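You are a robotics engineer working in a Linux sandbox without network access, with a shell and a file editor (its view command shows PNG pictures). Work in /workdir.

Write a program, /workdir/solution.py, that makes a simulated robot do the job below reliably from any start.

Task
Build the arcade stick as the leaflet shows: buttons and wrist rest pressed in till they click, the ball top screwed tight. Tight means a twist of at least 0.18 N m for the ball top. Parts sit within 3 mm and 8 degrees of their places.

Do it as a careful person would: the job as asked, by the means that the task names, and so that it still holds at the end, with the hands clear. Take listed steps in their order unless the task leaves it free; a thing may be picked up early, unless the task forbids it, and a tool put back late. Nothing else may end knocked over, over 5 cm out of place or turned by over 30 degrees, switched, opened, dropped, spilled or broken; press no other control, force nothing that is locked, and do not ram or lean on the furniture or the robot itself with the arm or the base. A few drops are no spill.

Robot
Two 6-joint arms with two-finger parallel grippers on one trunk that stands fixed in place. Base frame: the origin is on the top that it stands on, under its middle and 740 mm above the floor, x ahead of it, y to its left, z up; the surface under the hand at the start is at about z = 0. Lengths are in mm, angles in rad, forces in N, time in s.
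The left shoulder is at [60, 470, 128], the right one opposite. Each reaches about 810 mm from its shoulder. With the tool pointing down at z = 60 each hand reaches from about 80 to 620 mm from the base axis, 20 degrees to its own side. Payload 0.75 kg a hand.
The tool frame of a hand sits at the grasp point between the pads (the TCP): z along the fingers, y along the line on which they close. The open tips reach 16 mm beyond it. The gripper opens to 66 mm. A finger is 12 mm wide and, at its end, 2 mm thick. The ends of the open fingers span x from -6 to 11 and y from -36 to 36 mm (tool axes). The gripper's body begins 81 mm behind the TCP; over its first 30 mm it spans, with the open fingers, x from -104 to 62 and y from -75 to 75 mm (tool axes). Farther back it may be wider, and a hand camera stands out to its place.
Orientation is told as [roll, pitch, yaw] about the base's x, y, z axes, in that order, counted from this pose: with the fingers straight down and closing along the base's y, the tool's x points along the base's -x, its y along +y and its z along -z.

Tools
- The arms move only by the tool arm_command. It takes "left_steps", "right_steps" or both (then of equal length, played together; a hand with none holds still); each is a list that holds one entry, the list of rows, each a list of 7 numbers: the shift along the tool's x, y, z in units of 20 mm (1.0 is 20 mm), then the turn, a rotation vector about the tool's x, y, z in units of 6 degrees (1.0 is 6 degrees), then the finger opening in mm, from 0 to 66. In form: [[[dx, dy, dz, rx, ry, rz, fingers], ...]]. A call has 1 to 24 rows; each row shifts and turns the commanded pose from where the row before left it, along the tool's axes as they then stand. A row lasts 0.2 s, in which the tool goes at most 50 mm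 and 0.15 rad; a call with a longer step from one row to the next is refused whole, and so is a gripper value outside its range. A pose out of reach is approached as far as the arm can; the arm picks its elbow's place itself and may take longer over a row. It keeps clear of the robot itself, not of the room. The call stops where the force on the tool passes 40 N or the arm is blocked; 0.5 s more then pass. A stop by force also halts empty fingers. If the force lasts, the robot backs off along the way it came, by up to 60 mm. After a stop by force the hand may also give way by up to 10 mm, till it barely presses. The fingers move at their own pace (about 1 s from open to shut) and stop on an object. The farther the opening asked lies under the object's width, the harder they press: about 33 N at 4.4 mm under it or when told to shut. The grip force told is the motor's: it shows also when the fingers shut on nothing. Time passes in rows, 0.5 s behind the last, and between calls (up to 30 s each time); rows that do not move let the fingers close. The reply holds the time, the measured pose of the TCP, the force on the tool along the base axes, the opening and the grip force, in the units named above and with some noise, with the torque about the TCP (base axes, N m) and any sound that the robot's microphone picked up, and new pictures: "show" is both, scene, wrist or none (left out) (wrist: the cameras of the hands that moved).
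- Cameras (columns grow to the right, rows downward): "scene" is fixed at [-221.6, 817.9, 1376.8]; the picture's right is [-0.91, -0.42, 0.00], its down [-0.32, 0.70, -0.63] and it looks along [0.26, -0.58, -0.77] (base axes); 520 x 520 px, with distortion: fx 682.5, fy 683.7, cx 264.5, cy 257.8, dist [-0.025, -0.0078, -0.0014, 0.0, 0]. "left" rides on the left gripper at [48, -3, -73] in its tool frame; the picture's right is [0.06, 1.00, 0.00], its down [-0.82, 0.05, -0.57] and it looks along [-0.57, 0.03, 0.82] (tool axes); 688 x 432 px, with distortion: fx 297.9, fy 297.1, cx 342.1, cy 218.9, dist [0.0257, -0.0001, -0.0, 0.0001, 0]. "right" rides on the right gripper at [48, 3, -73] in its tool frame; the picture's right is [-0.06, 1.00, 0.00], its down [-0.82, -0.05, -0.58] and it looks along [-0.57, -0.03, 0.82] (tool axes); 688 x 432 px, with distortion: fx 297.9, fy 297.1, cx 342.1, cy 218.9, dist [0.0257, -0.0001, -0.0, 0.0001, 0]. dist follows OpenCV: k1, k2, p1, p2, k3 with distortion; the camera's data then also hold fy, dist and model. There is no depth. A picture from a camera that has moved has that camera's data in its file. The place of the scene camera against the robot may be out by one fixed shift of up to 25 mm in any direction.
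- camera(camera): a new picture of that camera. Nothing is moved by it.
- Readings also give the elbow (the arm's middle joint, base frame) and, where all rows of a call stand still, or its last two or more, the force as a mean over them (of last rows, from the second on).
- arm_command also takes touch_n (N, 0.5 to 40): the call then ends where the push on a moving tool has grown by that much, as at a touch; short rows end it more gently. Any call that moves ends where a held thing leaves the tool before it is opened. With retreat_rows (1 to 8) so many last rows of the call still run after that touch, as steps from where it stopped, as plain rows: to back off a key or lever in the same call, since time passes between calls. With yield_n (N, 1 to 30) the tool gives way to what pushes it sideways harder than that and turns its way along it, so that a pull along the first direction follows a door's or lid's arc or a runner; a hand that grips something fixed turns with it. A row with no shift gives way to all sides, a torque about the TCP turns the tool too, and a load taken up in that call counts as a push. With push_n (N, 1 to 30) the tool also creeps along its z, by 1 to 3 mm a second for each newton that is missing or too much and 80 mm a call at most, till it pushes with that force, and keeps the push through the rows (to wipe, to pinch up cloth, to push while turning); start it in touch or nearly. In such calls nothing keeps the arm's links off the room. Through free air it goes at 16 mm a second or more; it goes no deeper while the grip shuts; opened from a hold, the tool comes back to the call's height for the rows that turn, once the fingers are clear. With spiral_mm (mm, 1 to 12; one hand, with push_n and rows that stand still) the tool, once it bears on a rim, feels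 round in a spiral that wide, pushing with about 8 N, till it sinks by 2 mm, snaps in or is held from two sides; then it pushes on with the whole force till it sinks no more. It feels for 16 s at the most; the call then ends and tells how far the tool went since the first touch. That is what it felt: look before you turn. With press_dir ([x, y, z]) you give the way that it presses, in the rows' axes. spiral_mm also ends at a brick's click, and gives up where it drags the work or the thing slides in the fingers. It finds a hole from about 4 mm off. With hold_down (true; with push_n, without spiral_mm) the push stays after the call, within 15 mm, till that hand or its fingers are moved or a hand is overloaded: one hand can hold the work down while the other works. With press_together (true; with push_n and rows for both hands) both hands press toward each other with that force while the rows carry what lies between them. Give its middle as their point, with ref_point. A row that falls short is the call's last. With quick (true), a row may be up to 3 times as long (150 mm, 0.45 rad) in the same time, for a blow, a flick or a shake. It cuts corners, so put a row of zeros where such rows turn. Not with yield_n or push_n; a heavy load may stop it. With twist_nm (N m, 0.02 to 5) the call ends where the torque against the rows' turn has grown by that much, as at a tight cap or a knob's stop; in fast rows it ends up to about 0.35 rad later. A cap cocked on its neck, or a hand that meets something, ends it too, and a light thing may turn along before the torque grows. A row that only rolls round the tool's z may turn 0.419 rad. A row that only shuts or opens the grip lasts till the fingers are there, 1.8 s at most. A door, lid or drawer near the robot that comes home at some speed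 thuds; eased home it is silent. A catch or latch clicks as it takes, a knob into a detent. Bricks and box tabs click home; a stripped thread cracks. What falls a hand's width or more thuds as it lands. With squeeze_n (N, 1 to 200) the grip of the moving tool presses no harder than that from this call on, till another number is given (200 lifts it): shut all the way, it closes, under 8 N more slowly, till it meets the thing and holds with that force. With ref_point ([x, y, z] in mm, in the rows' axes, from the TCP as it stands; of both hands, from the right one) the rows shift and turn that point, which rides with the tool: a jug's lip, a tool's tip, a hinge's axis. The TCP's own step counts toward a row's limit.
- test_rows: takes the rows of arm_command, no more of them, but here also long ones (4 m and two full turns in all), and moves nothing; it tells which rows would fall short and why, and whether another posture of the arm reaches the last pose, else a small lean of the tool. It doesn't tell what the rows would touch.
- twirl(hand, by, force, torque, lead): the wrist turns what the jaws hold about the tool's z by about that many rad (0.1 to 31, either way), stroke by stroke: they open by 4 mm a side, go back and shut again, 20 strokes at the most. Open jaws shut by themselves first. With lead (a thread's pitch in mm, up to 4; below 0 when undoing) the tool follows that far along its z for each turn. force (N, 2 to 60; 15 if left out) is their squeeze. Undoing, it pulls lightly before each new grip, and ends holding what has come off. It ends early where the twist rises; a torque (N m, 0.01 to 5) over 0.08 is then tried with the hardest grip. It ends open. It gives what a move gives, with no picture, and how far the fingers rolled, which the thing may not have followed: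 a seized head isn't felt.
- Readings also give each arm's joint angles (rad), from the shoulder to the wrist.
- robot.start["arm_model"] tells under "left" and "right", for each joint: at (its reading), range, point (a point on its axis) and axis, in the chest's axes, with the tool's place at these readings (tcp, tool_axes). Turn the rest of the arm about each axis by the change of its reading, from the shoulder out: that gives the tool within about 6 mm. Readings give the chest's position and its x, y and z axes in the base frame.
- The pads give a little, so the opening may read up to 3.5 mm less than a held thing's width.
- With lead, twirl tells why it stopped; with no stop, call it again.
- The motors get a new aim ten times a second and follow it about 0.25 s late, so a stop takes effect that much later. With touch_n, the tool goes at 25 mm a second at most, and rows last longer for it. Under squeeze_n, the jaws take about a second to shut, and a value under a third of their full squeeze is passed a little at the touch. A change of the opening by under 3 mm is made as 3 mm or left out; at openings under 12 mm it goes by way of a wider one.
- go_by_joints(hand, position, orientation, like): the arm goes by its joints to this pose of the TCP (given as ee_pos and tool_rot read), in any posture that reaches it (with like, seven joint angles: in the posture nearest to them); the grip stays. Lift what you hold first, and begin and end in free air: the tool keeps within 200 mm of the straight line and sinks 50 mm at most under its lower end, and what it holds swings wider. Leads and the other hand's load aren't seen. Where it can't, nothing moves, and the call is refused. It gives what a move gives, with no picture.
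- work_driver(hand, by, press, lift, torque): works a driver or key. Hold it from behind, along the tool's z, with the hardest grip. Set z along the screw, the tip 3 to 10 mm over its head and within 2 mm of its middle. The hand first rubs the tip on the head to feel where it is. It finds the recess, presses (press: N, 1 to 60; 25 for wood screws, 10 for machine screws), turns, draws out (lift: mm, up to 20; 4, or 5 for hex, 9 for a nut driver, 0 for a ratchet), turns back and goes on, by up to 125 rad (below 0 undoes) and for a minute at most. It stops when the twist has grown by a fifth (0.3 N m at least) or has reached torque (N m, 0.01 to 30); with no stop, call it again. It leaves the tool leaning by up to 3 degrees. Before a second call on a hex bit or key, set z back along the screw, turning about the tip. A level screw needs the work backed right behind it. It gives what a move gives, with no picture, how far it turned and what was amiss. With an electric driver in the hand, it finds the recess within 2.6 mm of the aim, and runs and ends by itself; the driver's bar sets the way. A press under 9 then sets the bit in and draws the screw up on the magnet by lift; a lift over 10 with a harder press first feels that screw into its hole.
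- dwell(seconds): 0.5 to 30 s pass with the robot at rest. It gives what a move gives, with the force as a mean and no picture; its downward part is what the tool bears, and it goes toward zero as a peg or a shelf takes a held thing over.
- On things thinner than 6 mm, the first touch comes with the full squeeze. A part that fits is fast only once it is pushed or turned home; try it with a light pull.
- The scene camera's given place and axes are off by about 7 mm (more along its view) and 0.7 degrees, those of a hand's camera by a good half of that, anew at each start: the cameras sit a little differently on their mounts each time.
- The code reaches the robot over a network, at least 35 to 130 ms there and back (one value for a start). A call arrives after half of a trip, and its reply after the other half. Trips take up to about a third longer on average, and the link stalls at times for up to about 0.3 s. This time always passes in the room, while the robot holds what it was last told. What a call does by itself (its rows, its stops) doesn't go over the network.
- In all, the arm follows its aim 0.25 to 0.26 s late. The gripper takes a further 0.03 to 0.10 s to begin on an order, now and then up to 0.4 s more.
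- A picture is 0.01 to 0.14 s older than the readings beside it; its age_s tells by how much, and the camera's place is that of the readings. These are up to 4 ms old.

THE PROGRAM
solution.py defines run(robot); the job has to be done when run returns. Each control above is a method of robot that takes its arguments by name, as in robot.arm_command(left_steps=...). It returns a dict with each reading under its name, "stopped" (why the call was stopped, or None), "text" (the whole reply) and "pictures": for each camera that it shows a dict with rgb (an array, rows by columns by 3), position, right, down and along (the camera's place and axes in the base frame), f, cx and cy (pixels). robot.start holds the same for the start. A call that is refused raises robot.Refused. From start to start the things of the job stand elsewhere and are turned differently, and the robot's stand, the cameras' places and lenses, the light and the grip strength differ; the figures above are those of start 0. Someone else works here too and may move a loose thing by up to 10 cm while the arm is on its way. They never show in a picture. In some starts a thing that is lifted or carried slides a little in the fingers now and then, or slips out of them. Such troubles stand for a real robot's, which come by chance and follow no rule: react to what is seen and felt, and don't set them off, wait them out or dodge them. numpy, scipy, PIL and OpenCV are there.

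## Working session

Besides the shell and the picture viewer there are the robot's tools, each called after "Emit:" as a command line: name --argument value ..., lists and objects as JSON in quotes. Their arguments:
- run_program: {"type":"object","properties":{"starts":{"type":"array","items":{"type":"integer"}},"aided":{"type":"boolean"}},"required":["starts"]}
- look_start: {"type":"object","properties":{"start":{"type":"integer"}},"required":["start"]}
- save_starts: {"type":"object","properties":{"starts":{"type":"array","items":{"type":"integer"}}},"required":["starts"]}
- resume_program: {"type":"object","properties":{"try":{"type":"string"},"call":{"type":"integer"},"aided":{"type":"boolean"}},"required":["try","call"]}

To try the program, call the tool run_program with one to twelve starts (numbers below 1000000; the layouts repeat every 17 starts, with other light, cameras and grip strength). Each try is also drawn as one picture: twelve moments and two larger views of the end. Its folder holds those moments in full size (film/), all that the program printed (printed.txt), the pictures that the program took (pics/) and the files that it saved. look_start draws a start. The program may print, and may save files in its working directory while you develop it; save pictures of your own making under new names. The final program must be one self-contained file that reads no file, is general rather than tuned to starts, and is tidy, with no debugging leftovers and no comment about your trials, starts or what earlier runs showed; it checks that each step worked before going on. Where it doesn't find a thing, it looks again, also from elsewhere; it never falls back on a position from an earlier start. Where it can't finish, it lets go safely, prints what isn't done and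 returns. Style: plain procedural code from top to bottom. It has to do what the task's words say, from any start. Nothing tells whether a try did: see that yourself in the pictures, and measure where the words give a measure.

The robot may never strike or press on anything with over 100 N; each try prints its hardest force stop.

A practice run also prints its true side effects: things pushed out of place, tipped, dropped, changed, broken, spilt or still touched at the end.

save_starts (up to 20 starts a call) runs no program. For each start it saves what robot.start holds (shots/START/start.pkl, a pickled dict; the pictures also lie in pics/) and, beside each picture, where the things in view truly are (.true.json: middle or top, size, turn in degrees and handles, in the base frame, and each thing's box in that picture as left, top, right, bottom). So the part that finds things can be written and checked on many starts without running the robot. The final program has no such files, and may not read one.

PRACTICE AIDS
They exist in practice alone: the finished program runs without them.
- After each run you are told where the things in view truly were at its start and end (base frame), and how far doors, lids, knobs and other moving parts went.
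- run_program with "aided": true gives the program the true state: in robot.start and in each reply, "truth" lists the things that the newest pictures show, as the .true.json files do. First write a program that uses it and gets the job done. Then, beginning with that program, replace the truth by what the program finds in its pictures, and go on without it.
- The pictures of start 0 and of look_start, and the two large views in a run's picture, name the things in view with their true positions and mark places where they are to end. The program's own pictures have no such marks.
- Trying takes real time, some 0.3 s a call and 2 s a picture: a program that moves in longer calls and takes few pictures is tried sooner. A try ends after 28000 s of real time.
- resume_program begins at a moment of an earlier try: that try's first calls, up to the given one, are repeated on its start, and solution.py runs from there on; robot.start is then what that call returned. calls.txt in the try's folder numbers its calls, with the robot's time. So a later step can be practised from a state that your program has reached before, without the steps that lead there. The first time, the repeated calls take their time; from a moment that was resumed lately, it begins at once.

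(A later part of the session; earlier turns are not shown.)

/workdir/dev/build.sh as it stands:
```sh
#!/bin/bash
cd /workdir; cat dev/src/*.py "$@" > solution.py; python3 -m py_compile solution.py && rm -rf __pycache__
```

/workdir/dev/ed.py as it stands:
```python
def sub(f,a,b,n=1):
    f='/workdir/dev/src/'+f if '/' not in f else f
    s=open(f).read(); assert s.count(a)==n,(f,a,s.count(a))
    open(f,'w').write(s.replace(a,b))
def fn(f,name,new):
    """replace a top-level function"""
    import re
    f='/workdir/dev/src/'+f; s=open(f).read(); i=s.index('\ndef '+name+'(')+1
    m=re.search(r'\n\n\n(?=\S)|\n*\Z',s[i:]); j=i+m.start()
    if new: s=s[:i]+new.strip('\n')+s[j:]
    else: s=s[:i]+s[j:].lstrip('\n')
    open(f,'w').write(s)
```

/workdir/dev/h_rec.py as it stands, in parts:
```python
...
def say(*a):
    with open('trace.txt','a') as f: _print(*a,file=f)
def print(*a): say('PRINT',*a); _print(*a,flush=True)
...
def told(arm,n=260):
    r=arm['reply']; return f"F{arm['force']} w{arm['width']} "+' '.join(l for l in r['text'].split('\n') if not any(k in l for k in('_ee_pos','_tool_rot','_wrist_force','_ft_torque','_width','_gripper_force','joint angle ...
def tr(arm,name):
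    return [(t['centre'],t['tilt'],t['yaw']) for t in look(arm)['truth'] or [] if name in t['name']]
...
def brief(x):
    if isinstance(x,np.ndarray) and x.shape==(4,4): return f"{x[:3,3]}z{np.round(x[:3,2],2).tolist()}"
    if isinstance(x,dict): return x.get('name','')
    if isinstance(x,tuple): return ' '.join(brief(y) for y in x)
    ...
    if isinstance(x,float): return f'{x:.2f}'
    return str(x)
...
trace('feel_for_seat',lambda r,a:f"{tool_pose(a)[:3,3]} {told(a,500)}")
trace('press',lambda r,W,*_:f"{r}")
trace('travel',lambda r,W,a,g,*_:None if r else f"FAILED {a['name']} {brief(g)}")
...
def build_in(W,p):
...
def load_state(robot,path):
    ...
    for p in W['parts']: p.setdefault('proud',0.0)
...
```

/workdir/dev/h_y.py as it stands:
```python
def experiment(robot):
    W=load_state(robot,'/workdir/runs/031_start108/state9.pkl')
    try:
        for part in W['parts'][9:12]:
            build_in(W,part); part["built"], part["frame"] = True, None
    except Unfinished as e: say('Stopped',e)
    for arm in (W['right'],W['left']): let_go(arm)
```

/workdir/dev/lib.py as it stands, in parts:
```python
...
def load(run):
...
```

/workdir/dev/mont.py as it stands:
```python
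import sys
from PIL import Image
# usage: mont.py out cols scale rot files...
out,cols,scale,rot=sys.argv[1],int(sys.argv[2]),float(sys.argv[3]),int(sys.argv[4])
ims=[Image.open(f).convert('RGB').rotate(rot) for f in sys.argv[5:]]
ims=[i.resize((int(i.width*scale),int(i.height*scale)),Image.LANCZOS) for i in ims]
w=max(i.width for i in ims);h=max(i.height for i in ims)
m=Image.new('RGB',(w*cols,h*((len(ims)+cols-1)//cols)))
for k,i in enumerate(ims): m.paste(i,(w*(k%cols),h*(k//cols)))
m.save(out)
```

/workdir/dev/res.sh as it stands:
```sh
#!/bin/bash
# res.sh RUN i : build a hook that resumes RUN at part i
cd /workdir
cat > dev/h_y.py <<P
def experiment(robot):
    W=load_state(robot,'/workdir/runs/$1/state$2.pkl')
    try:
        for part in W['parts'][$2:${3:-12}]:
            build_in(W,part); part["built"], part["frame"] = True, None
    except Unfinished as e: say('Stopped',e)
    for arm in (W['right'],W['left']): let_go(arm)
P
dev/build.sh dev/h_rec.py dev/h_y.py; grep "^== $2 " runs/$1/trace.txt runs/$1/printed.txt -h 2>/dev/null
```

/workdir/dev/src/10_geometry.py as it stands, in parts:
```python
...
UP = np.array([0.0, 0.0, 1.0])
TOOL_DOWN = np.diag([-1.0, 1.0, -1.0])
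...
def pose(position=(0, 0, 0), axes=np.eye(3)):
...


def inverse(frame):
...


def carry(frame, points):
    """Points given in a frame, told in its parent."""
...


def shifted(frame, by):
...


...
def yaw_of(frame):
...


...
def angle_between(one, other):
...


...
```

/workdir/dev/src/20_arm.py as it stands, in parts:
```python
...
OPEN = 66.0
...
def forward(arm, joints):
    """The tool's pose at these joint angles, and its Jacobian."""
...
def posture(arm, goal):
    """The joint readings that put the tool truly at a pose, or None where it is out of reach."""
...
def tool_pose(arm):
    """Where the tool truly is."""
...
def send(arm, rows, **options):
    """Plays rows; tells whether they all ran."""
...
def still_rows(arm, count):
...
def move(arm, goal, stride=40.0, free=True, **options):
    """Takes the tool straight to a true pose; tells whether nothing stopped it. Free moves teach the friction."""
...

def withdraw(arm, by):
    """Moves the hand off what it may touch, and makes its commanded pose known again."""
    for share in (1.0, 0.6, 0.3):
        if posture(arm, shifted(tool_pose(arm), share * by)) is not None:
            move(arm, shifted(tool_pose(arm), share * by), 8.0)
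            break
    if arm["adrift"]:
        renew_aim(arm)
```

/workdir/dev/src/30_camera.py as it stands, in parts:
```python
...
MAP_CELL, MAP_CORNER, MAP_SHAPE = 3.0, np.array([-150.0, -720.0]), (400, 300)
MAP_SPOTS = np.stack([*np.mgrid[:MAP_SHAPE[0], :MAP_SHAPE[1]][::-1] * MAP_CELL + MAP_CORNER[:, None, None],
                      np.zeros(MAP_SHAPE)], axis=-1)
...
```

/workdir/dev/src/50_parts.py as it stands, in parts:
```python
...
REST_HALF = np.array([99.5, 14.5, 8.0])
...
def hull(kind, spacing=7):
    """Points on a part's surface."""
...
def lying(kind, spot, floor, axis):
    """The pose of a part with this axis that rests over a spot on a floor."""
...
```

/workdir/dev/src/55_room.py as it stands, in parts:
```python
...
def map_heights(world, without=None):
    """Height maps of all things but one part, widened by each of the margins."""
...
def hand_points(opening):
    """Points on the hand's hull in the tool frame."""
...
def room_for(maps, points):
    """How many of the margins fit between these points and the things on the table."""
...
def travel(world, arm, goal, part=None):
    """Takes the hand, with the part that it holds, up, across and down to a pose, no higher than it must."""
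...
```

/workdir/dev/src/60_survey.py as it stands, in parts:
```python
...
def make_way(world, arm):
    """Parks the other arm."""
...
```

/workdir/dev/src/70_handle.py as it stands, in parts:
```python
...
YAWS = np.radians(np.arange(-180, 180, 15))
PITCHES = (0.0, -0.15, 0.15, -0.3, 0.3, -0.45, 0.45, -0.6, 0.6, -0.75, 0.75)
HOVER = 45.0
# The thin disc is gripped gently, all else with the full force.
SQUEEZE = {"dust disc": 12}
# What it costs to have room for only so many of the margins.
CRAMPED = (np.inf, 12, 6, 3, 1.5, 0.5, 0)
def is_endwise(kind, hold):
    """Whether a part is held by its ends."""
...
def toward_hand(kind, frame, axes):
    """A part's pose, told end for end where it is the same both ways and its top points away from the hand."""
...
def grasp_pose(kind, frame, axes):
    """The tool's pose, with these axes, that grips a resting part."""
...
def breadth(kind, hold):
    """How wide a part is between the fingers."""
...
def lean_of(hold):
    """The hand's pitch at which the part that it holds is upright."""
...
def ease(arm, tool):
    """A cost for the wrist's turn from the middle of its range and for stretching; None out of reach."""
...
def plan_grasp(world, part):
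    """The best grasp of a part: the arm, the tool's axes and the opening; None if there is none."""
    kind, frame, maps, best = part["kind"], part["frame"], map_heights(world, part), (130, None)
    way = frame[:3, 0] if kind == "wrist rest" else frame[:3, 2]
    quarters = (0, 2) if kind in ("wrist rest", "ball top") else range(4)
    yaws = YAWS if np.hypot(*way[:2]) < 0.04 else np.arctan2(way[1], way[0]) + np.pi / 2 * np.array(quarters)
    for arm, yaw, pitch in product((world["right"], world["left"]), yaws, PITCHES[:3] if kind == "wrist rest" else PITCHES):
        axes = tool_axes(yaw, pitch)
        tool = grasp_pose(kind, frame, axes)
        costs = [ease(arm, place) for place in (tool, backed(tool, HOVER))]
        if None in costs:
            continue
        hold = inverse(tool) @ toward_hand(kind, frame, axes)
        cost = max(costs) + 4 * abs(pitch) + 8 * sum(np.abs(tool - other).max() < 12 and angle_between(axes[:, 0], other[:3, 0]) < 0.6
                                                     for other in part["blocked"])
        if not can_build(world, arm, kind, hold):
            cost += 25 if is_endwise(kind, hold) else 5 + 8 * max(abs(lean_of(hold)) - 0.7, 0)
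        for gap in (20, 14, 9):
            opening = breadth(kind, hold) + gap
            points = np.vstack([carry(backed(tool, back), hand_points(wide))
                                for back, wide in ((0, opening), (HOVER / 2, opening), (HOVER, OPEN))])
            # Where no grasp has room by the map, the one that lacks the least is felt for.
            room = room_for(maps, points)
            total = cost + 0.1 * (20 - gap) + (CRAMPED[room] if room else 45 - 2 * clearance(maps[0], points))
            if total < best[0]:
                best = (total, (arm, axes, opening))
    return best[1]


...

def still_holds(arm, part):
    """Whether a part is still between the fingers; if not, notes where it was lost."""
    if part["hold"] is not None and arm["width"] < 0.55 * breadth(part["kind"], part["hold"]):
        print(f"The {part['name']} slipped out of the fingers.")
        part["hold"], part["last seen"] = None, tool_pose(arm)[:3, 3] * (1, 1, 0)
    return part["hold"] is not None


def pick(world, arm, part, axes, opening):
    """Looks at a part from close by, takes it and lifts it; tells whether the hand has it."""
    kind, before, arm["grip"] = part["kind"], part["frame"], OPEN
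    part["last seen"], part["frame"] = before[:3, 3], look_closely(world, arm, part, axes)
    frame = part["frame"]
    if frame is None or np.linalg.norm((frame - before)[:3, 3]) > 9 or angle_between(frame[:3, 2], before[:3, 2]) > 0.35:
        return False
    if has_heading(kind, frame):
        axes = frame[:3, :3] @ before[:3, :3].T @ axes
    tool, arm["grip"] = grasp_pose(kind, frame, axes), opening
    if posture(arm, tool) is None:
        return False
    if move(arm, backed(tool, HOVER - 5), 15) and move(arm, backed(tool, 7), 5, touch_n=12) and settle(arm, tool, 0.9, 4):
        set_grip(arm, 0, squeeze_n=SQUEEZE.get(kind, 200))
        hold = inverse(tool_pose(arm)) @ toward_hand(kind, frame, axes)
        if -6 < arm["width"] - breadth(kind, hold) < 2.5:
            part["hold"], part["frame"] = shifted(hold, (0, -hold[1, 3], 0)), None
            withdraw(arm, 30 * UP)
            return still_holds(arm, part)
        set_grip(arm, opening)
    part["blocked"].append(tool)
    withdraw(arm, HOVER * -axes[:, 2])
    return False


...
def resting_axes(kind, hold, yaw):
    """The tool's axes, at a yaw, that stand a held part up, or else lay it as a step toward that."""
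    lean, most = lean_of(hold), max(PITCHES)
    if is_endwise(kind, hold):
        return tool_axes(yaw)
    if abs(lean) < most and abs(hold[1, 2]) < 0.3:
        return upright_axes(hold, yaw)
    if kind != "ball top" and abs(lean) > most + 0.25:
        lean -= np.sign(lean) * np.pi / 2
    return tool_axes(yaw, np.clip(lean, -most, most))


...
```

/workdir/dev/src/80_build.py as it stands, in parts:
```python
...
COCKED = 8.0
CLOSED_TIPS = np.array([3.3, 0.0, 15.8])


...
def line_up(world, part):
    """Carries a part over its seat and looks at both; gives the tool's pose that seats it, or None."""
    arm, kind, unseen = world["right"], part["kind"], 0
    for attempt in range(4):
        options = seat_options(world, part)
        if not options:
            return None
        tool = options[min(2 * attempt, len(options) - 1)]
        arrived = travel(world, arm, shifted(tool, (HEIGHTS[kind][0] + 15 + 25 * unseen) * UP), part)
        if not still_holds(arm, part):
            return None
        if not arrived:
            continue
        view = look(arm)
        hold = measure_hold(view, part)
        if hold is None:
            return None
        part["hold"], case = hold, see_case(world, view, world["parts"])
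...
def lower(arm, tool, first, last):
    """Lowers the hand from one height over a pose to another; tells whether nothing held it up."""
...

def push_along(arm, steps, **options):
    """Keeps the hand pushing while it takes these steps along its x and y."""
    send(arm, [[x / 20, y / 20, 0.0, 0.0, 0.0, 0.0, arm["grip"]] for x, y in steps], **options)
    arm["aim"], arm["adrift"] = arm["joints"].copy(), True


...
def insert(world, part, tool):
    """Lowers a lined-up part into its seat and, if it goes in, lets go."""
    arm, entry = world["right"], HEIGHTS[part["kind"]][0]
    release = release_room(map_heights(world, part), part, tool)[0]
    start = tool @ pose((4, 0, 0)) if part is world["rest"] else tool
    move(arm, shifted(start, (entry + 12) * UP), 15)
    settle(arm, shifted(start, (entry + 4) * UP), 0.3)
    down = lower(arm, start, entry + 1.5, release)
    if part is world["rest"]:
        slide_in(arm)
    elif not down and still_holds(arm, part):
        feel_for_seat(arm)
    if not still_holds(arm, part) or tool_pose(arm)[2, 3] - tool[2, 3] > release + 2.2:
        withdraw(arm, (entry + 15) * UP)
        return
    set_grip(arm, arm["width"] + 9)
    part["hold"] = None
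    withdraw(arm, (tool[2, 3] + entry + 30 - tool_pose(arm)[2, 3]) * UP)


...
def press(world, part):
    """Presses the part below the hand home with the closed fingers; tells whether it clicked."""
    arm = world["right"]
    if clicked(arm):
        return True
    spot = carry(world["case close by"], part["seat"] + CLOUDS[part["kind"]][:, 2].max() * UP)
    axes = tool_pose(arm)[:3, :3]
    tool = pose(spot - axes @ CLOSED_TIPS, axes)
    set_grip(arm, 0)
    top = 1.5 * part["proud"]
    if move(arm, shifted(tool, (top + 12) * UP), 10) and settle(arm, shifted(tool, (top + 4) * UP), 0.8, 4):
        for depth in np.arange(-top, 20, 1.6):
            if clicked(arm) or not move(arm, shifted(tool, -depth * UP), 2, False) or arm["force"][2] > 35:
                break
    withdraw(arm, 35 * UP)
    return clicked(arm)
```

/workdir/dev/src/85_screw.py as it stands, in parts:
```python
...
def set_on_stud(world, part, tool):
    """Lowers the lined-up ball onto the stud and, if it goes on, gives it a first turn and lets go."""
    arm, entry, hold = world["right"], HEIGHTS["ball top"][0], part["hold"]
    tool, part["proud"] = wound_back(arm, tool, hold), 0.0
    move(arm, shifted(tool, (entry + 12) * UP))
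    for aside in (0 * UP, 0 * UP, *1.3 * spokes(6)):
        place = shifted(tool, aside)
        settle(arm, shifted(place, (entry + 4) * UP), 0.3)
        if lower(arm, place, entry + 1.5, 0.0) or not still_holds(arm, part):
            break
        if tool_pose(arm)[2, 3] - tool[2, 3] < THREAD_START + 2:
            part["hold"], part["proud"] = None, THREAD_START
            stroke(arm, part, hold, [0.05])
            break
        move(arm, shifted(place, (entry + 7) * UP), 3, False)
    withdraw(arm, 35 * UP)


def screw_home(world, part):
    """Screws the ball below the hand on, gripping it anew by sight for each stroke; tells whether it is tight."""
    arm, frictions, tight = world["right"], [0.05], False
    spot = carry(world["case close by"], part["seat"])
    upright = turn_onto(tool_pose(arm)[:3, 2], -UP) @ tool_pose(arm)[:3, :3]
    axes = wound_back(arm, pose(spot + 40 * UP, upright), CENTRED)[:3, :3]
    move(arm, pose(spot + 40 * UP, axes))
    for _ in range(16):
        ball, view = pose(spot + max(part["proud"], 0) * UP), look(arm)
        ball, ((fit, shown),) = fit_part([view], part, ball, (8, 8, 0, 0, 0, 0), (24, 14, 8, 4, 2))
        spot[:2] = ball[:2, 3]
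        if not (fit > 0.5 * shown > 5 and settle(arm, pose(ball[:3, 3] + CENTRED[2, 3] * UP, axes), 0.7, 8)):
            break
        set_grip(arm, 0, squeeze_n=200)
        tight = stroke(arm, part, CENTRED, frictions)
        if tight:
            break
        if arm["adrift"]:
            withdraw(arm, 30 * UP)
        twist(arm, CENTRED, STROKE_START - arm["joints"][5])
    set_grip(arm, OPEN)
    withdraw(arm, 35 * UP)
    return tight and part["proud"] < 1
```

```bash
cd /workdir; for r in runs/036_*; do echo "## $r  lower ok: $(grep -c 'lower True' $r/trace.txt)"; grep -A6 "lower False" $r/trace.txt | grep -v "heard: snap" | cut -c1-190 | head -24; done
```

```text
## runs/036_start120  lower ok: 13
 415/v52 lower False [ 0.6  1.7  7.   0.3 -0.  -0.2] F[-1.5  1.   9.3]
 416/v52 slide_in [ 206.6 -145.9   72.6] F[-1.9 -4.2  2. ] w28.1 
 418/v52 install False
 419/v53 measure_hold [ 3.7 -0.  13.7]z[-0.0, -0.0, -1.0]
 419/v53 plan_setting [138.   27.6  22. ]z[0.0, 0.0, -1.0]
 424/v53 lower False [ 0.5  0.3  2.1 -0.1  0.   0.2] F[-0.6  0.9  7.2]
 427/v53 plan_grasp right [ 0.  0. 90.] 49.00
 429/v54 look_closely [138.4  23.    8. ]z[-0.0, -0.0, 1.0]
 434/v54 pick True w26.7 [ 2.9  0.  12.7]z[0.0, 0.0, -1.0]
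 438/v55 measure_hold [ 3.2  0.  12.7]z[0.0, 0.0, -1.0]
 438/v55 see_case [0.4 0.7 0. ] [ 0.2 -0.1 -0.2]
 449/v55 lower False [ 0.3  0.2  3.1  0.1  0.1 -0. ] F[-0.5 -0.3 11.7]
 450/v55 slide_in [ 206.8 -154.7   68.7] F[ -3.9 -11.3   6.2] w28.1 
 453/v55 install True
 455/v56 see_case [0.4 0.6 0.1] [-0.  -0.2 -0.1]
 455/v56 is_seated True
 465/v56 press True
--
 565/v68 lower False [-0.2 -0.   5.3  0.  -0.1  0. ] F[-1.3 -2.7 12.9]
 567/v68 twist True 4.70 q6 2.09 T 0.03 w32.7 [279.7 -79.6 102.4] F[-0.5 -0.8 10.2]
 568/v68 stroke False proud 4.55
 569/v68 install True
 571/v69 see_case [-0.3  0.2 -0. ] [ 0.1 -0.  -0.2]
 571/v69 is_seated True
## runs/036_start121  lower ok: 11
 423/v50 lower False [ 0.5  0.1 21.7  0.  -0.2 -0.1] F[1.3 2.1 9. ]
   ! 424 arm_command stopped in row 2 (right hand): the held thing left the tool; the commanded pose is now the measured one
 424/v50 feel_for_seat [336.7 -88.4  78.7] F[1.2 1.4 7.2] w22.3 the right tool went since the first touch: [-0.8, -3.5, -5.2] stopped in row 2 (right hand): the held thing left the tool; the
   ! 425 arm_command stopped in row 8 (right hand): the held thing left the tool; the commanded pose is now the measured one
 426/v50 install False
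PRINT The dust disc slipped out of the fingers.
 430/v52 follow_case True
## runs/036_start122  lower ok: 4
 61/v18 lower False [ 0.3  0.4 16.   0.2 -0.3  0.1] F[-1.2 -1.   6.8]
   ! 62 arm_command stopped in row 2 (right hand): it sank and bears again, or is held from two sides; the commanded pose is now the measured one
 62/v18 feel_for_seat [380.6 -97.9  66.2] F[2.4 0.9 8.6] w25.4 the right tool went since the first touch: [3.3, 3.8, -7.2] stopped in row 2 (right hand): it sank and bears again, or is held 
 65/v18 install True
 67/v19 see_case [-0.   0.1  0.9] [0.1 0.5 0.1]
 67/v19 is_seated True
--
 101/v21 lower False [ 0.7  0.  13.9  0.2 -0.  -0.3] F[-1.4 -0.9  5.8]
   ! 102 arm_command stopped in row 2 (right hand): it sank and bears again, or is held from two sides; the commanded pose is now the measured one
 102/v21 feel_for_seat [ 374.4 -138.1   67.9] F[ 0.9 -0.6  8.9] w25.4 the right tool went since the first touch: [-3.3, 3.8, -6.1] stopped in row 2 (right hand): it sank and bears again, or 
 105/v21 install True
 107/v22 see_case [ 0.4 -0.3  0.4] [0.2 0.3 0.2]
 107/v22 is_seated True
## runs/036_start124  lower ok: 0
## runs/036_start126  lower ok: 0
## runs/036_start127  lower ok: 23
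 369/v51 lower False [ 0.4  0.6  2.6  0.4 -0.2 -0. ] F[-0.8 -0.5 14.3]
 370/v51 slide_in [ 290.  -226.9   68.1] F[7.4 4.6 6. ] w27.9 
 373/v51 install True
 375/v52 see_case [-0.3  0.4 -0. ] [ 0.   0.3 -0.1]
 375/v52 is_seated True
 387/v52 press True
## runs/036_start130  lower ok: 8
 102/v21 lower False [ 0.2  1.3 14.1  0.2 -0.2 -0.2] F[-1.3 -1.9  8.9]
   ! 103 arm_command stopped in row 2 (right hand): it sank and bears again, or is held from two sides; the commanded pose is now the measured one
 103/v21 feel_for_seat [ 381.3 -141.5   68.8] F[-1.1 -1.4  8.6] w25.7 the right tool went since the first touch: [-1.8, 2.3, -8.0] stopped in row 2 (right hand): it sank and bears again, or 
 106/v21 install True
 108/v22 see_case [ 0.1 -0.1  0.3] [ 0.  -0.2  0.1]
 108/v22 is_seated True
--
 364/v46 lower False [ 0.4  0.2  2.1  0.1 -0.1  0.1] F[0.4 0.5 9.7]
 365/v46 slide_in [ 246.9 -143.1   66.7] F[ -3.6 -10.    5.1] w28.1 
 368/v46 install True
 370/v47 see_case [0.1 0.3 0. ] [ 0.2  0.  -0.1]
 370/v47 is_seated True
 383/v47 press True
--
 406/v49 lower False [ 0.5  0.4 24.4 -0.  -0.1  0. ] F[0.8 0.7 6.5]
   ! 407 arm_command stopped in row 2 (right hand): it sank and bears again, or is held from two sides; the commanded pose is now the measured one
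 407/v49 feel_for_seat [323.  -66.6  77.5] F[-1.3 -1.4  5.6] w11.9 the right tool went since the first touch: [0.2, 0.0, -24.6] stopped in row 2 (right hand): it sank and bears again, or is 
 410/v49 install True
 413/v50 see_case [0.4 0.3 0.4] [ 0.2  0.  -0. ]
 413/v50 is_seated True
 413/v50 make_fast True
## runs/036_start131  lower ok: 10
## runs/036_start132  lower ok: 12
 274/v39 lower False [-0.4  0.1 11.6 -0.1 -0.2 -0. ] F[ 0.1 -1.   4.6]
   ! 275 arm_command stopped in row 2 (right hand): it sank and bears again, or is held from two sides; the commanded pose is now the measured one
 275/v39 feel_for_seat [ 299.6 -173.8   66.1] F[-1.6 -1.8  8.5] w31.5 the right tool went since the first touch: [-0.1, -0.4, -10.0] stopped in row 2 (right hand): it sank and bears again, o
 278/v39 install True
 280/v40 see_case [-0.4 -0.6  0.1] [-0.2 -0.3 -0. ]
 280/v40 is_seated True
--
 521/v63 lower False [-0.2 -0.2  5.8  0.2 -0.1 -0.1] F[ 0.3  0.1 11.4]
 523/v63 twist True 4.70 q6 2.09 T 0.04 w32.7 [330.2 -83.2 101.5] F[-0.5 -0.8 12.8]
 524/v63 stroke False proud 4.56
 525/v63 install True
 527/v64 see_case [-0.4 -0.4 -0.8] [-0.2 -0.4 -0. ]
 527/v64 is_seated True
 534/v65 twist True 4.70 q6 2.09 T -0.00 w32.7 [329.9 -82.3 102.3] F[0.8 0.6 3.5]
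## runs/036_start133  lower ok: 11
 105/v25 lower False [ 0.   0.1 14.2  0.2  0.1 -0. ] F[-1.5 -1.   7.9]
   ! 106 arm_command stopped in row 2 (right hand): it sank and bears again, or is held from two sides; the commanded pose is now the measured one
 106/v25 feel_for_seat [ 372.7 -217.1   69.1] F[-1.9 -1.2  8.4] w25.6 the right tool went since the first touch: [-1.5, 3.1, -10.1] stopped in row 2 (right hand): it sank and bears again, or
 109/v25 install True
 111/v26 see_case [0.4 0.2 0.6] [-0.5 -0.6 -0. ]
 111/v26 is_seated True
--
 502/v61 lower False [-0.7 -0.1  5.1  0.1 -0.  -0.1] F[-4.4 -5.5 14.8]
 504/v61 twist True 4.70 q6 2.11 T 0.03 w32.8 [ 316.6 -144.2  101.5] F[-5.6 -5.2 15.7]
 505/v61 stroke False proud 4.56
 506/v61 install True
 508/v62 see_case [-0.1 -0.   0.7] [-0.4 -0.2 -0.1]
 508/v62 is_seated True
 518/v63 twist True 4.70 q6 2.08 T 0.06 w32.8 [ 316.1 -142.7  104.7] F[0.4 0.3 0.2]
## runs/036_start134  lower ok: 0
## runs/036_start135  lower ok: 13
 230/v32 lower False [ 0.5  2.1 13.5  0.4 -0.1 -0.3] F[-0.7 -0.2  8.8]
   ! 231 arm_command stopped in row 2 (right hand): it sank and bears again, or is held from two sides; the commanded pose is now the measured one
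 231/v32 feel_for_seat [ 315.7 -244.9   70.9] F[1.  1.9 9.3] w31.7 the right tool went since the first touch: [1.4, 3.6, -5.1] stopped in row 2 (right hand): it sank and bears again, or is h
 234/v32 install True
 236/v33 see_case [ 0.6  0.5 -0.2] [-0.1  0.1 -0.1]
 236/v33 is_seated True
   ! 250 arm_command stopped in row 2 (right hand): the force on the tool passed its limit at 42 N (the readings are from after the stop); the commanded pose is now the me
--
 289/v45 lower False [ 0.1 -0.5  3.2  0.  -0.   0.1] F[ 1.4 -1.1 13.2]
 292/v45 plan_grasp right [ 0.  0. 15.] 52.97
 294/v46 look_closely [144.5  -2.6  12.3]z[0.0, 0.0, 1.0]
 300/v46 pick True w31.3 [ 3.3  0.  14.6]z[-0.0, 0.01, -1.0]
 304/v47 measure_hold [ 2.8 -0.2 15.4]z[-0.01, 0.01, -1.0]
 304/v47 see_case [-1.  -0.4  0.1] [ 0.   0.  -0.8]
 312/v47 lower True [ 0.7  0.1  9.7 -0.1  0.  -0.1] F[-0.2 -0.5  1.3]
--
 469/v61 lower False [-0.3  0.6  2.7  0.4 -0.1 -0. ] F[-1.1 -0.2 11.7]
 470/v61 slide_in [ 229.5 -141.9   68.4] F[ -4.5 -12.8   6. ] w28.1 stops so far: 1, the hardest at 42 N
 473/v61 install True
 475/v62 see_case [-0.9  0.3  0. ] [ 0.  0. -1.]
 475/v62 is_seated True
 485/v62 press True
--
 604/v76 lower False [-0.3  0.1  5.5  0.  -0.1  0. ] F[-2.3 -3.2 10. ]
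```

```bash
cd /workdir; ls runs/036_start131 runs/036_start131/pics | head -30; sed -n '/^== 8/,$p' runs/036_start131/trace.txt | wc -l; cat > /tmp/a.py <<'E'
exec(open('dev/lib.py').read())
W,c=pickle.load(open('runs/036_start131/state8.pkl','rb'))
print(W['case'][:3,3],np.degrees(yaw_of(W['case'])),W['board'][:3,3],[(p['name'],None if p['frame'] is None else p['frame'][:3,3]) for p in W['parts'][8:]])
print(np.degrees(yaw_of(W['rest']['frame'])))
import glob
F=[]
for r in glob.glob('runs/03[1-6]_*/log.pkl'):
    L=pickle.load(open(r,'rb'))
    for m in L['moves']:
        if 'lower' in m['by'] and m['goal'] is not None:
            arm=L['arms'][m['arm']]; t=forward(arm,m['q1']+arm['offsets'])[0]; g=forward(arm,m['goal']+arm['offsets'])[0]
            F.append((m['F'][2],(t-g)[2,3],t[2,3]))
    del L
F=np.array(F); print(len(F)); 
hi=F[F[:,2]>80]
print(np.percentile(hi[:,0],[50,90,95,99,100]),np.percentile(hi[:,1],[1,50,90,99,100]))
print(hi[hi[:,0]>4])
E
python3 /tmp/a.py
```

```text
runs/036_start131:
pics
printed.txt
solution.py
state0.pkl
state1.pkl
state2.pkl
state3.pkl
state4.pkl
state5.pkl
state6.pkl
state7.pkl
state8.pkl
trace.txt

runs/036_start131/pics:
000_left.json
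000_left.png
000_right.json
000_right.png
000_scene.json
000_scene.png
006_right.json
006_right.png
008_right.json
008_right.png
010_right.json
010_right.png
012_right.json
012_right.png
21
[ 216.2 -133.9   50. ] -109.16276547821012 [ 207.  -363.     7.5] [('wrist rest', array([ 433.5, -153.9,    8. ])), ('sleeve', array([ 298.7, -422.4,   12.9])), ('dust disc', array([ 207.5, -369.2,   18.3])), ('ball top', array([ 435.7, -303.9,   14.9]))]
74.64646192090149
785
[ 1.4  2.6  8.1 13.7 16. ] [-2.9 -0.1  1.   3.3  3.5]
[[ 11.    0.8 103.6]
 [ 12.9   3.  103.5]
 [  5.3  -1.7 103.4]
 [  8.    0.6 103.4]
 [ 14.8   2.8 103.3]
 [  7.9   0.6  84.8]
 [  9.    1.9  83.8]
 [ 11.    1.  103.4]
 [ 15.7   3.3 103.4]
 [  4.1  -1.1 104.2]
 [ 10.1   1.1 103.4]
 [ 11.4   3.5 103.4]
 [ 10.8   1.1 108.5]
 [ 13.4   3.3 108.4]
 [  5.3  -0.1  90.8]
 [  5.6  -1.  105.5]
 [ 13.4   1.3 105.5]
 [ 16.    3.5 105.3]
 [  9.9   0.9 104.2]
 [ 10.    3.2 104.2]]
```

```bash
cd /workdir; ls runs/036_start131/pics/*.png | tail -8; python3 dev/mont.py /tmp/a.png 2 1 0 $(ls runs/036_start131/pics/*.png | tail -4)
```

```text
runs/036_start131/pics/388_right.png
runs/036_start131/pics/390_right.png
runs/036_start131/pics/392_right.png
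runs/036_start131/pics/394_right.png
runs/036_start131/pics/397_right.png
runs/036_start131/pics/412_right.png
runs/036_start131/pics/414_right.png
runs/036_start131/pics/417_right.png
```

View /tmp/a.png

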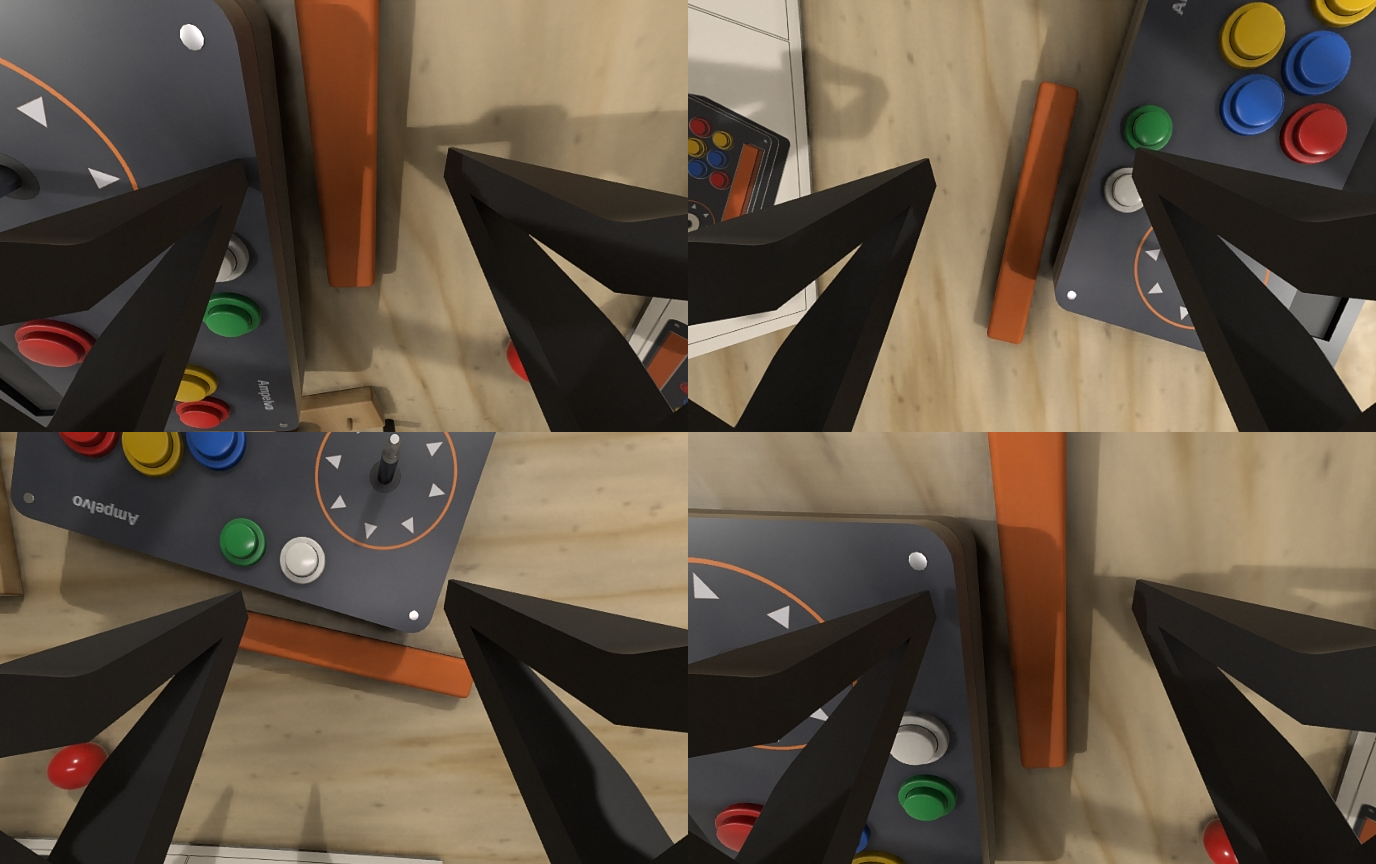

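```bash
cd /workdir; cat > /tmp/e.py <<'E'
exec(open('dev/ed.py').read())
# disc: full squeeze
sub('70_handle.py','''# The thin disc is gripped gently, all else with the full force.
SQUEEZE = {"dust disc": 12}
''','''# Where the closed fingers end, in the tool frame.
CLOSED_TIPS = np.array([3.3, 0.0, 15.8])
''')
sub('80_build.py','CLOSED_TIPS = np.array([3.3, 0.0, 15.8])\n','')
sub('70_handle.py','set_grip(arm, 0, squeeze_n=SQUEEZE.get(kind, 200))','set_grip(arm, 0)')
sub('85_screw.py','set_grip(arm, 0, squeeze_n=200)','set_grip(arm, 0)')
fn('20_arm.py','set_grip','''
def set_grip(arm, opening):
    arm["grip"] = float(np.clip(opening, 0, OPEN))
    send(arm, still_rows(arm, 3))
''')
# lower / push_along move to the arm section
fn('80_build.py','lower','')
fn('80_build.py','push_along','')
sub('20_arm.py','def withdraw(arm, by):','''def lower(arm, tool, first, last, force=6.0):
    """Lowers the hand from one height over a pose to another; tells whether nothing held it up."""
    for height in np.linspace(first, last, int(np.ceil((first - last) / 2.5)) + 1):
        goal = shifted(tool, height * UP)
        if not move(arm, goal, 3):
            return False
        lag, push = tool_pose(arm)[2, 3] - goal[2, 3], arm["force"][2]
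        if push > force or lag > (1.5 if push > 4.5 else 3.5):
            return False
    return True


def push_along(arm, steps, **options):
    """Keeps the hand pushing while it takes these steps along its x and y."""
    send(arm, [[x / 20, y / 20, 0.0, 0.0, 0.0, 0.0, arm["grip"]] for x, y in steps], **options)
    arm["aim"], arm["adrift"] = arm["joints"].copy(), True


def withdraw(arm, by):''')
sub('85_screw.py','lower(arm, place, entry + 1.5, 0.0)','lower(arm, place, entry + 1.5, 0.0, 10.0)')
fn('70_handle.py','still_holds','''
def still_holds(arm, part):
    """Whether a part is still between the fingers; if not, notes where it was lost and opens them."""
    if part["hold"] is None:
        return False
    width = breadth(part["kind"], part["hold"])
    if arm["width"] < 0.55 * width or "left the tool" in (arm["reply"]["stopped"] or ""):
        print(f"The {part['name']} slipped out of the fingers.")
        part["hold"], part["last seen"] = None, tool_pose(arm)[:3, 3] * (1, 1, 0)
        set_grip(arm, width + 9)
    return part["hold"] is not None
''')
fn('70_handle.py','fetch','''
def drag_clear(world, arm, part, axes):
    """Drags the wrist rest aside by its pad if the fingers have no room round it; tells whether that was needed."""
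    frame, maps, points = part["frame"], map_heights(world, part), hand_points(2 * REST_HALF[1] + 9)
    tool = grasp_pose(part["kind"], frame, axes)
    rooms = {aside: room_for(maps[:4], carry(tool @ pose((0, aside, 0)), points)) for aside in (0, 20, -20, 35, -35)}
    aside = max(rooms, key=rooms.get)
    if rooms[0] > 1 or aside == 0:
        return False
    on_pad, arm["grip"] = pose(carry(frame, REST_HALF[2] * UP) - axes @ CLOSED_TIPS, axes), 0.0
    if travel(world, arm, shifted(on_pad, HOVER * UP)) and move(arm, shifted(on_pad, 6 * UP), 5, touch_n=12):
        lower(arm, on_pad, 3.5, -6.5)
        push_along(arm, [(0, aside / 12)] * 12, push_n=5)
        part["frame"] = shifted(frame, (tool_pose(arm) - on_pad)[:3, 3] * (1, 1, 0))
    withdraw(arm, HOVER * UP)
    return True


def fetch(world, part):
    """Takes a part with the hand that suits it; gives that arm, or None."""
    if part["frame"] is None:
        return None
    grasp = plan_grasp(world, part)
    if grasp is None:
        part["last seen"], part["frame"] = part["frame"][:3, 3], None
        return None
    arm, axes, opening = grasp
    make_way(world, arm)
    if part is world["rest"] and drag_clear(world, arm, part, axes):
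        return None
    return arm if pick(world, arm, part, axes, opening) else None
''')
sub('70_handle.py','''cost += 25 if is_endwise(kind, hold) else 5 + 8 * max(abs(lean_of(hold)) - 0.7, 0)''',
'''lean = abs(lean_of(hold))
            cost += 35 if is_endwise(kind, hold) else 5 + 8 * max(lean - 0.7, 0) + 10 * (lean > RIGHTABLE)''')
sub('70_handle.py','HOVER = 45.0\n','''# The most that a part may lean in the fingers and still be stood up when it is set down.
RIGHTABLE = 1.0
HOVER = 45.0
''')
sub('70_handle.py','if kind != "ball top" and abs(lean) > most + 0.25:','if kind != "ball top" and abs(lean) > RIGHTABLE:')
fn('70_handle.py','plan_setting','''
def can_go_on(world, part, frame):
    """Whether a part that is left at this pose stands upright or can be turned farther that way by its next grasp."""
    tilt = angle_between(toward_hand(part["kind"], frame, TOOL_DOWN)[:3, 2], UP)
    if tilt < 0.4:
        return True
    grasp = plan_grasp(world, dict(part, frame=frame, blocked=[]))
    if grasp is None:
        return False
    hold = grasp[1].T @ toward_hand(part["kind"], frame, grasp[1])[:3, :3]
    return not is_endwise(part["kind"], hold) and abs(lean_of(hold)) < max(tilt - 0.55, 0.2)


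def plan_setting(world, arm, part):
    """The tool's pose that rests its part on a free patch of the table within the right hand's reach."""
    kind, hold, maps, options = part["kind"], part["hold"], map_heights(world, part), []
    free, clear_of_tall = (cv2.distanceTransform(np.uint8(maps[0] <= height), cv2.DIST_L2, 5) * MAP_CELL
                           for height in (0, 30))
    cost = (np.linalg.norm(MAP_SPOTS - tool_pose(arm)[:3, 3], axis=2) / 100
            - np.minimum(free, 80) / 10 - np.minimum(clear_of_tall, 130) / 20)[::8, ::8].ravel()
    spots, hand = MAP_SPOTS[::8, ::8].reshape(-1, 3), hand_points(arm["width"] + 20)
    usable = (free[::8, ::8].ravel() > 22) & (spots[:, 0] > 130) & (spots[:, 1] > -440)
    for one, reach in ((world["right"], 520), (arm, 560)):
        away = np.linalg.norm((spots - one["points"][1])[:, :2], axis=1)
        usable &= (away < reach) & (away > 230)
    for index, yaw in product(np.flatnonzero(usable)[np.argsort(cost[usable])][:80], YAWS[::2]):
        axes = resting_axes(kind, hold, yaw)
        frame = lying(kind, spots[index], 0.3, axes @ hold[:3, 2])
        tool = pose(frame[:3, 3] - axes @ hold[:3, 3], axes)
        tool = shifted(tool, max(0.5 - carry(tool, hand[hand[:, 2] > 0])[:, 2].min(), 0) * UP)
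        total = cost[index] + CRAMPED[room_for(maps, carry(tool, hand))]
        if kind == "wrist rest":
            total += CRAMPED[room_for(maps, carry(tool @ hold, hull(kind)) + UP)]
        costs = [ease(arm, place) for place in (tool, shifted(tool, 30 * UP))] if total < np.inf else [None]
        if None not in costs:
            options.append((total + max(costs), tool))
    tools = [tool for _, tool in sorted(options, key=lambda option: option[0])]
    return next((tool for tool in tools[:60] if can_go_on(world, part, tool @ hold)), tools[0] if tools else None)
''')
sub('80_build.py','''    top = 1.5 * part["proud"]
''','''    top, most = 1.5 * part["proud"], 35 if part is world["rest"] else 22
''')
sub('80_build.py','or arm["force"][2] > 35:','or arm["force"][2] > most:')
E
python3 /tmp/e.py; cat > /tmp/a.py <<'E'
exec(open('dev/lib.py').read())
W,c=pickle.load(open('runs/036_start127/state9.pkl','rb'))
p=W['parts'][9]; print(p['frame'])
g=plan_grasp(W,p); arm,axes,op=g; print(arm['name'],np.degrees(Rotation.from_matrix(axes@TOOL_DOWN).as_euler('xyz')),op)
for k in range(3):
    tool=grasp_pose('sleeve',p['frame'],axes); p['hold']=inverse(tool)@toward_hand('sleeve',p['frame'],axes); p['frame']=None
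    arm['joints']=posture(arm,tool); arm['width']=12
    print('lean',lean_of(p['hold']))
    t=time.time(); tool=plan_setting(W,arm,p); print(time.time()-t,tool[:3,3],(tool@p['hold'])[:3,2])
    p['frame']=tool@p['hold']; p['hold']=None
    g=plan_grasp(W,p); arm,axes,op=g; print(arm['name'],np.degrees(Rotation.from_matrix(axes@TOOL_DOWN).as_euler('xyz')),op)
E
python3 /tmp/a.py; sed -n '/^== 9/,$p' runs/036_start127/trace.txt | cut -c1-150 | head -16
```

```text
None
== 9 sleeve call 387 t729 None
 407/v61 follow_case True
 407/v61 search [ 436.7 -206.9    6.6]z[0.99, 0.15, 0.0]
 407/v61 plan_grasp right [   0.  -17. -172.] 33.00
 410/v62 look_closely [ 438.3 -205.5    6.2]z[1.0, 0.06, 0.0]
 415/v62 pick True w12.0 [-2.9  0.  13.4]z[0.95, -0.0, -0.3]
 416/v63 measure_hold None
 416/v63 plan_setting [ 419.2 -432.    18.7]z[0.3, 0.0, -0.95]
 423/v63 lower True [-0.9  0.5 -0.8 -0.   0.4  0.4] F[0.3 0.6 3.7]
 426/v63 plan_grasp right [  0. -26.   1.] 33.00
 428/v64 look_closely [ 426.  -435.8    5.9]z[-1.0, 0.0, 0.01]
 436/v64 pick True w11.8 [-3.   0.  14.7]z[0.9, 0.01, -0.44]
 437/v65 measure_hold [-3.  -0.1 14.9]z[0.9, 0.01, -0.44]
 437/v65 plan_setting [ 416.7 -431.9   18.9]z[0.44, 0.0, -0.9]
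 441/v65 lower True [-0.6 -0.1 -0.4  0.   0.3 -0.1] F[-0.7 -0.3  1.1]
 444/v65 plan_grasp right [  0. -26.  -1.] 33.00Traceback (most recent call last):
  File "/tmp/a.py", line 4, in <module>
    g=plan_grasp(W,p); arm,axes,op=g; print(arm['name'],np.degrees(Rotation.from_matrix(axes@TOOL_DOWN).as_euler('xyz')),op)
  File "<string>", line 1489, in plan_grasp
TypeError: 'NoneType' object is not subscriptable
```

```bash
cd /workdir; sed -i "s/p=W\['parts'\]\[9\]; print(p\['frame'\])/p=W['parts'][9]; p['frame']=lying('sleeve',(438,-206),0,(1,0.06,0))/" /tmp/a.py; python3 /tmp/a.py
```

```text
right [   0.   -17.2 -176.6] 32.986961311867304
lean 1.2707963267933255
1.9934206008911133 [ 419.9 -435.5   18.8] [-0.9 -0.5  0. ]
right [  0.  -34.4  30. ] 32.98696131186731
lean 0.9707963267948966
1.0241906642913818 [ 410.3 -436.8   27.4] [-0.2  0.1  1. ]
right [  0.   -8.6 -30. ] 32.986961311867304
lean 0.07079632679489654
1.8733792304992676 [ 429.7 -432.    30.5] [0. 0. 1.]
right [ 0.  0. 15.] 32.99962768960172
```

```bash
cd /workdir; cat > dev/h_x.py <<'E'
def experiment(robot):
    W=load_state(robot,'/workdir/runs/036_start121/state8.pkl'); part=W['parts'][8]; arm=W['right']
    _,axes,_=plan_grasp(W,part); frame=part['frame']
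    aside=33*np.sign(-axes[0,1])
    on_pad, arm["grip"] = pose(carry(frame, REST_HALF[2] * UP) - axes @ CLOSED_TIPS, axes), 0.0
    if travel(W, arm, shifted(on_pad, HOVER * UP)) and move(arm, shifted(on_pad, 6 * UP), 5, touch_n=12):
        lower(arm, on_pad, 3.5, -6.5); say(tr(arm,'rest'))
        push_along(arm, [(0, aside / 12)] * 12, push_n=5); say(told(arm,400),tr(arm,'rest'))
        part["frame"] = shifted(frame, (tool_pose(arm) - on_pad)[:3, 3] * (1, 1, 0)); say(brief(part['frame']))
    withdraw(arm, HOVER * UP); say(tr(arm,'rest'))
    for part in W['parts'][8:11]:
        build_in(W,part); part["built"], part["frame"] = True, None
E
sed -i "s/^trace('press'/trace('drag_clear',lambda r,W,a,p,*_:f\"{r} {brief(p['frame'])}\" if r else None)\ntrace('press'/" dev/h_rec.py
dev/build.sh dev/h_rec.py dev/h_x.py
```

```text
(no output)
```

Emit:
resume_program --try "036_start121" --call 309 --aided true

```text
start 121: the program ran to its end; ended at 742 s after 140 calls; force stops 0; side effects: none; picture: runs/038_start121/film.png
truly, at the start (base frame, mm): arcade stick case middle [324.0, -161.0, 44.0], turned -91.0 degrees; lever sleeve middle [193.0, -248.0, 13.0], turned 47.0 degrees; dust disc middle [324.0, -351.0, 28.0], turned -91.0 degrees; arcade button middle [222.0, 73.0, 12.0], turned -41.0 degrees; arcade button middle [148.0, -303.0, 12.0], turned 96.0 degrees; arcade button middle [81.0, -49.0, 12.0], turned -127.0 degrees; arcade button middle [135.0, -150.0, 12.0], turned -141.0 degrees; arcade button middle [150.0, 45.0, 12.0], turned -85.0 degrees; arcade button middle [458.0, -5.0, 12.0], turned 169.0 degrees; menu button middle [300.0, 119.0, 12.0], turned 104.0 degrees; menu button middle [379.0, 67.0, 12.0],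 turned -59.0 degrees; wrist rest middle [473.0, -162.0, 8.0], turned -95.0 degrees; ball top middle [439.0, -202.0, 17.0], turned -34.0 degrees; solid state drive middle [325.0, 232.0, 54.0], turned -90.0 degrees; solid state drive middle [325.0, 275.0, 54.0], turned -90.0 degrees; peg holder middle [324.0, -351.0, 17.0], turned -91.0 degrees
truly, at the end (base frame, mm): arcade stick case middle [324.0, -161.0, 44.0], turned -91.0 degrees; lever sleeve middle [334.0, -84.0, 63.0], turned 71.0 degrees; dust disc middle [334.0, -85.0, 51.0], turned -111.0 degrees; arcade button middle [339.0, -182.0, 46.0], turned -28.0 degrees; arcade button middle [352.0, -216.0, 46.0], turned 109.0 degrees; arcade button middle [352.0, -253.0, 46.0], turned -40.0 degrees; arcade button middle [301.0, -175.0, 46.0], turned 162.0 degrees; arcade button middle [315.0, -210.0, 46.0], turned -114.0 degrees; arcade button middle [314.0, -247.0, 46.0], turned -176.0 degrees; menu button middle [392.0, -118.0, 46.0], turned 93.0 degrees; menu button middle [391.0, -155.0, 46.0], turned -80.0 degrees; wrist rest middle [258.0, -160.0, 54.0], turned -91.0 degrees; ball top middle [429.0, -201.0, 17.0], turned -94.0 degrees; memory bar middle [285.0, 405.0, 31.0], turned -90.0 degrees; memory bar middle [285.0, 365.0, 31.0], turned -90.0 degrees; thumb nut middle [277.0, 318.0, 29.0], turned -90.0 degrees
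```

```bash
cd /workdir; cut -c1-250 runs/038_start121/trace.txt
```

```text
 309/v-1 plan_grasp right [ 0.  0. 85.] 49.00
 315/v-1 lower False [-0.7  0.7 -0.5  0.3 -0.  -0. ] F[-4.7 -3.   8.1]
[([473.0, -162.0, 8.0], 0, -95.0)]
F[8.5 2.4 6.4] w0.0  [([463.0, -164.0, 8.0], 0, -94.0)]
[ 452.5 -169.5    8. ]z[0.0, 0.0, 1.0]
[([463.0, -164.0, 8.0], 0, -94.0)]
== 8 wrist rest call 321 t568 [ 452.5 -169.5    8. ]z[0.0, 0.0, 1.0]
 321/v2 plan_grasp right [0. 0. 0.] 54.87
 329/v4 look_closely None
 329/v4 pick False w65.9 None
 329/v4 plan_grasp right [ 0.  0. 85.] 43.00
 337/v4 lower False [ 0.9 -0.  -0.6  0.1 -0.1 -0.1] F[-3.  -1.6  9.3]
 340/v4 drag_clear True [ 463.4 -166.2    8. ]z[0.0, 0.0, 1.0]
 340/v4 plan_grasp right [ 0.  0. 85.] 38.00
 344/v5 look_closely [ 471.3 -166.9    8. ]z[0.0, 0.0, 1.0]
 349/v5 pick True w26.9 [ 3.1  0.  13.8]z[0.0, 0.0, -1.0]
 353/v6 measure_hold [ 3.1 -0.  13.8]z[0.0, 0.0, -1.0]
 353/v6 see_case [-0.1  0.6  0.3] [0.1 0.3 0.1]
 364/v6 lower False [-0.1 -0.   2.3  0.1 -0.1  0.2] F[-0.7 -3.3  6. ]
 365/v6 slide_in [ 258.7 -158.7   69.8] F[ -4.7 -11.8   5.7] w27.9 
 368/v6 install True
 370/v7 see_case [0.3 0.8 0.2] [ 0.1  0.3 -0.1]
 370/v7 is_seated True
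   ! 380 arm_command heard: snap
 381/v7 press True
 381/v7 make_fast True
== 9 sleeve call 381 t651 [ 192.  -249.5   13.6]z[0.0, 0.0, 1.0]
 381/v7 plan_grasp right [ 0.  0. 15.] 32.98
 383/v8 look_closely [ 192.6 -249.5   13. ]z[0.0, 0.0, 1.0]
 389/v8 pick True w12.0 [ 3.2  0.  16.6]z[-0.0, 0.0, -1.0]
 392/v9 measure_hold [ 3.2 -0.  16.6]z[-0.01, 0.0, -1.0]
 392/v9 see_case [ 0.4  0.4 -0.4] [0.1 0.3 0. ]
 415/v9 lower True [ 0.1  0.2  3.1 -0.1 -0.5  0. ] F[0.1 0.  1.9]
 417/v9 install True
 419/v10 see_case [ 0.5  0.3 -0.3] [ 0.1  0.1 -0. ]
 419/v10 is_seated True
 419/v10 make_fast True
== 10 dust disc call 419 t698 [ 322.4 -354.4   28.4]z[0.0, 0.0, 1.0]
 419/v10 plan_grasp right [ 0.  0. 60.] 58.00
 421/v11 look_closely [ 322.6 -354.1   28.1]z[0.0, 0.0, 1.0]
 426/v11 pick True w34.6 [ 3.3  0.  11.7]z[-0.0, 0.0, -1.0]
 429/v12 measure_hold [ 3.5  0.1 11.7]z[0.0, 0.0, -1.0]
 429/v12 see_case [0.2 0.5 0. ] [0.1 0.2 0. ]
 443/v12 lower False [ 0.2  0.4 26.8 -0.   0.   0.4] F[1.5 1.6 6.1]
   ! 444 arm_command stopped in row 2 (right hand): it sank and bears again, or is held from two sides; the commanded pose is now the measured one
 444/v12 feel_for_seat [336.9 -86.4  66.7] F[0.4 1.1 7.8] w34.0 the right tool went since the first touch: [-0.4, -2.2, -23.3] stopped in row 2 (right hand): it sank and bears again, or is held from two sides; the commanded pose is now the measured o
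 447/v12 install True
 449/v13 see_case [ 0.4  0.4 -0.3] [0.2 0.3 0. ]
 449/v13 is_seated True
 449/v13 make_fast True
end 449 742.0 78
```

```bash
cd /workdir; cat > /tmp/e.py <<'E'
exec(open('dev/ed.py').read())
sub('70_handle.py','''        push_along(arm, [(0, aside / 12)] * 12, push_n=5)
        part["frame"] = shifted(frame, (tool_pose(arm) - on_pad)[:3, 3] * (1, 1, 0))
    withdraw(arm, HOVER * UP)
''','''        push_along(arm, [(0, aside / 12)] * 16, push_n=5)
    withdraw(arm, HOVER * UP)
    part["last seen"], part["frame"] = frame[:3, 3], None
''')
E
python3 /tmp/e.py; dev/res.sh 036_start127 9
```

```text
== 9 sleeve call 387 t729 None
```

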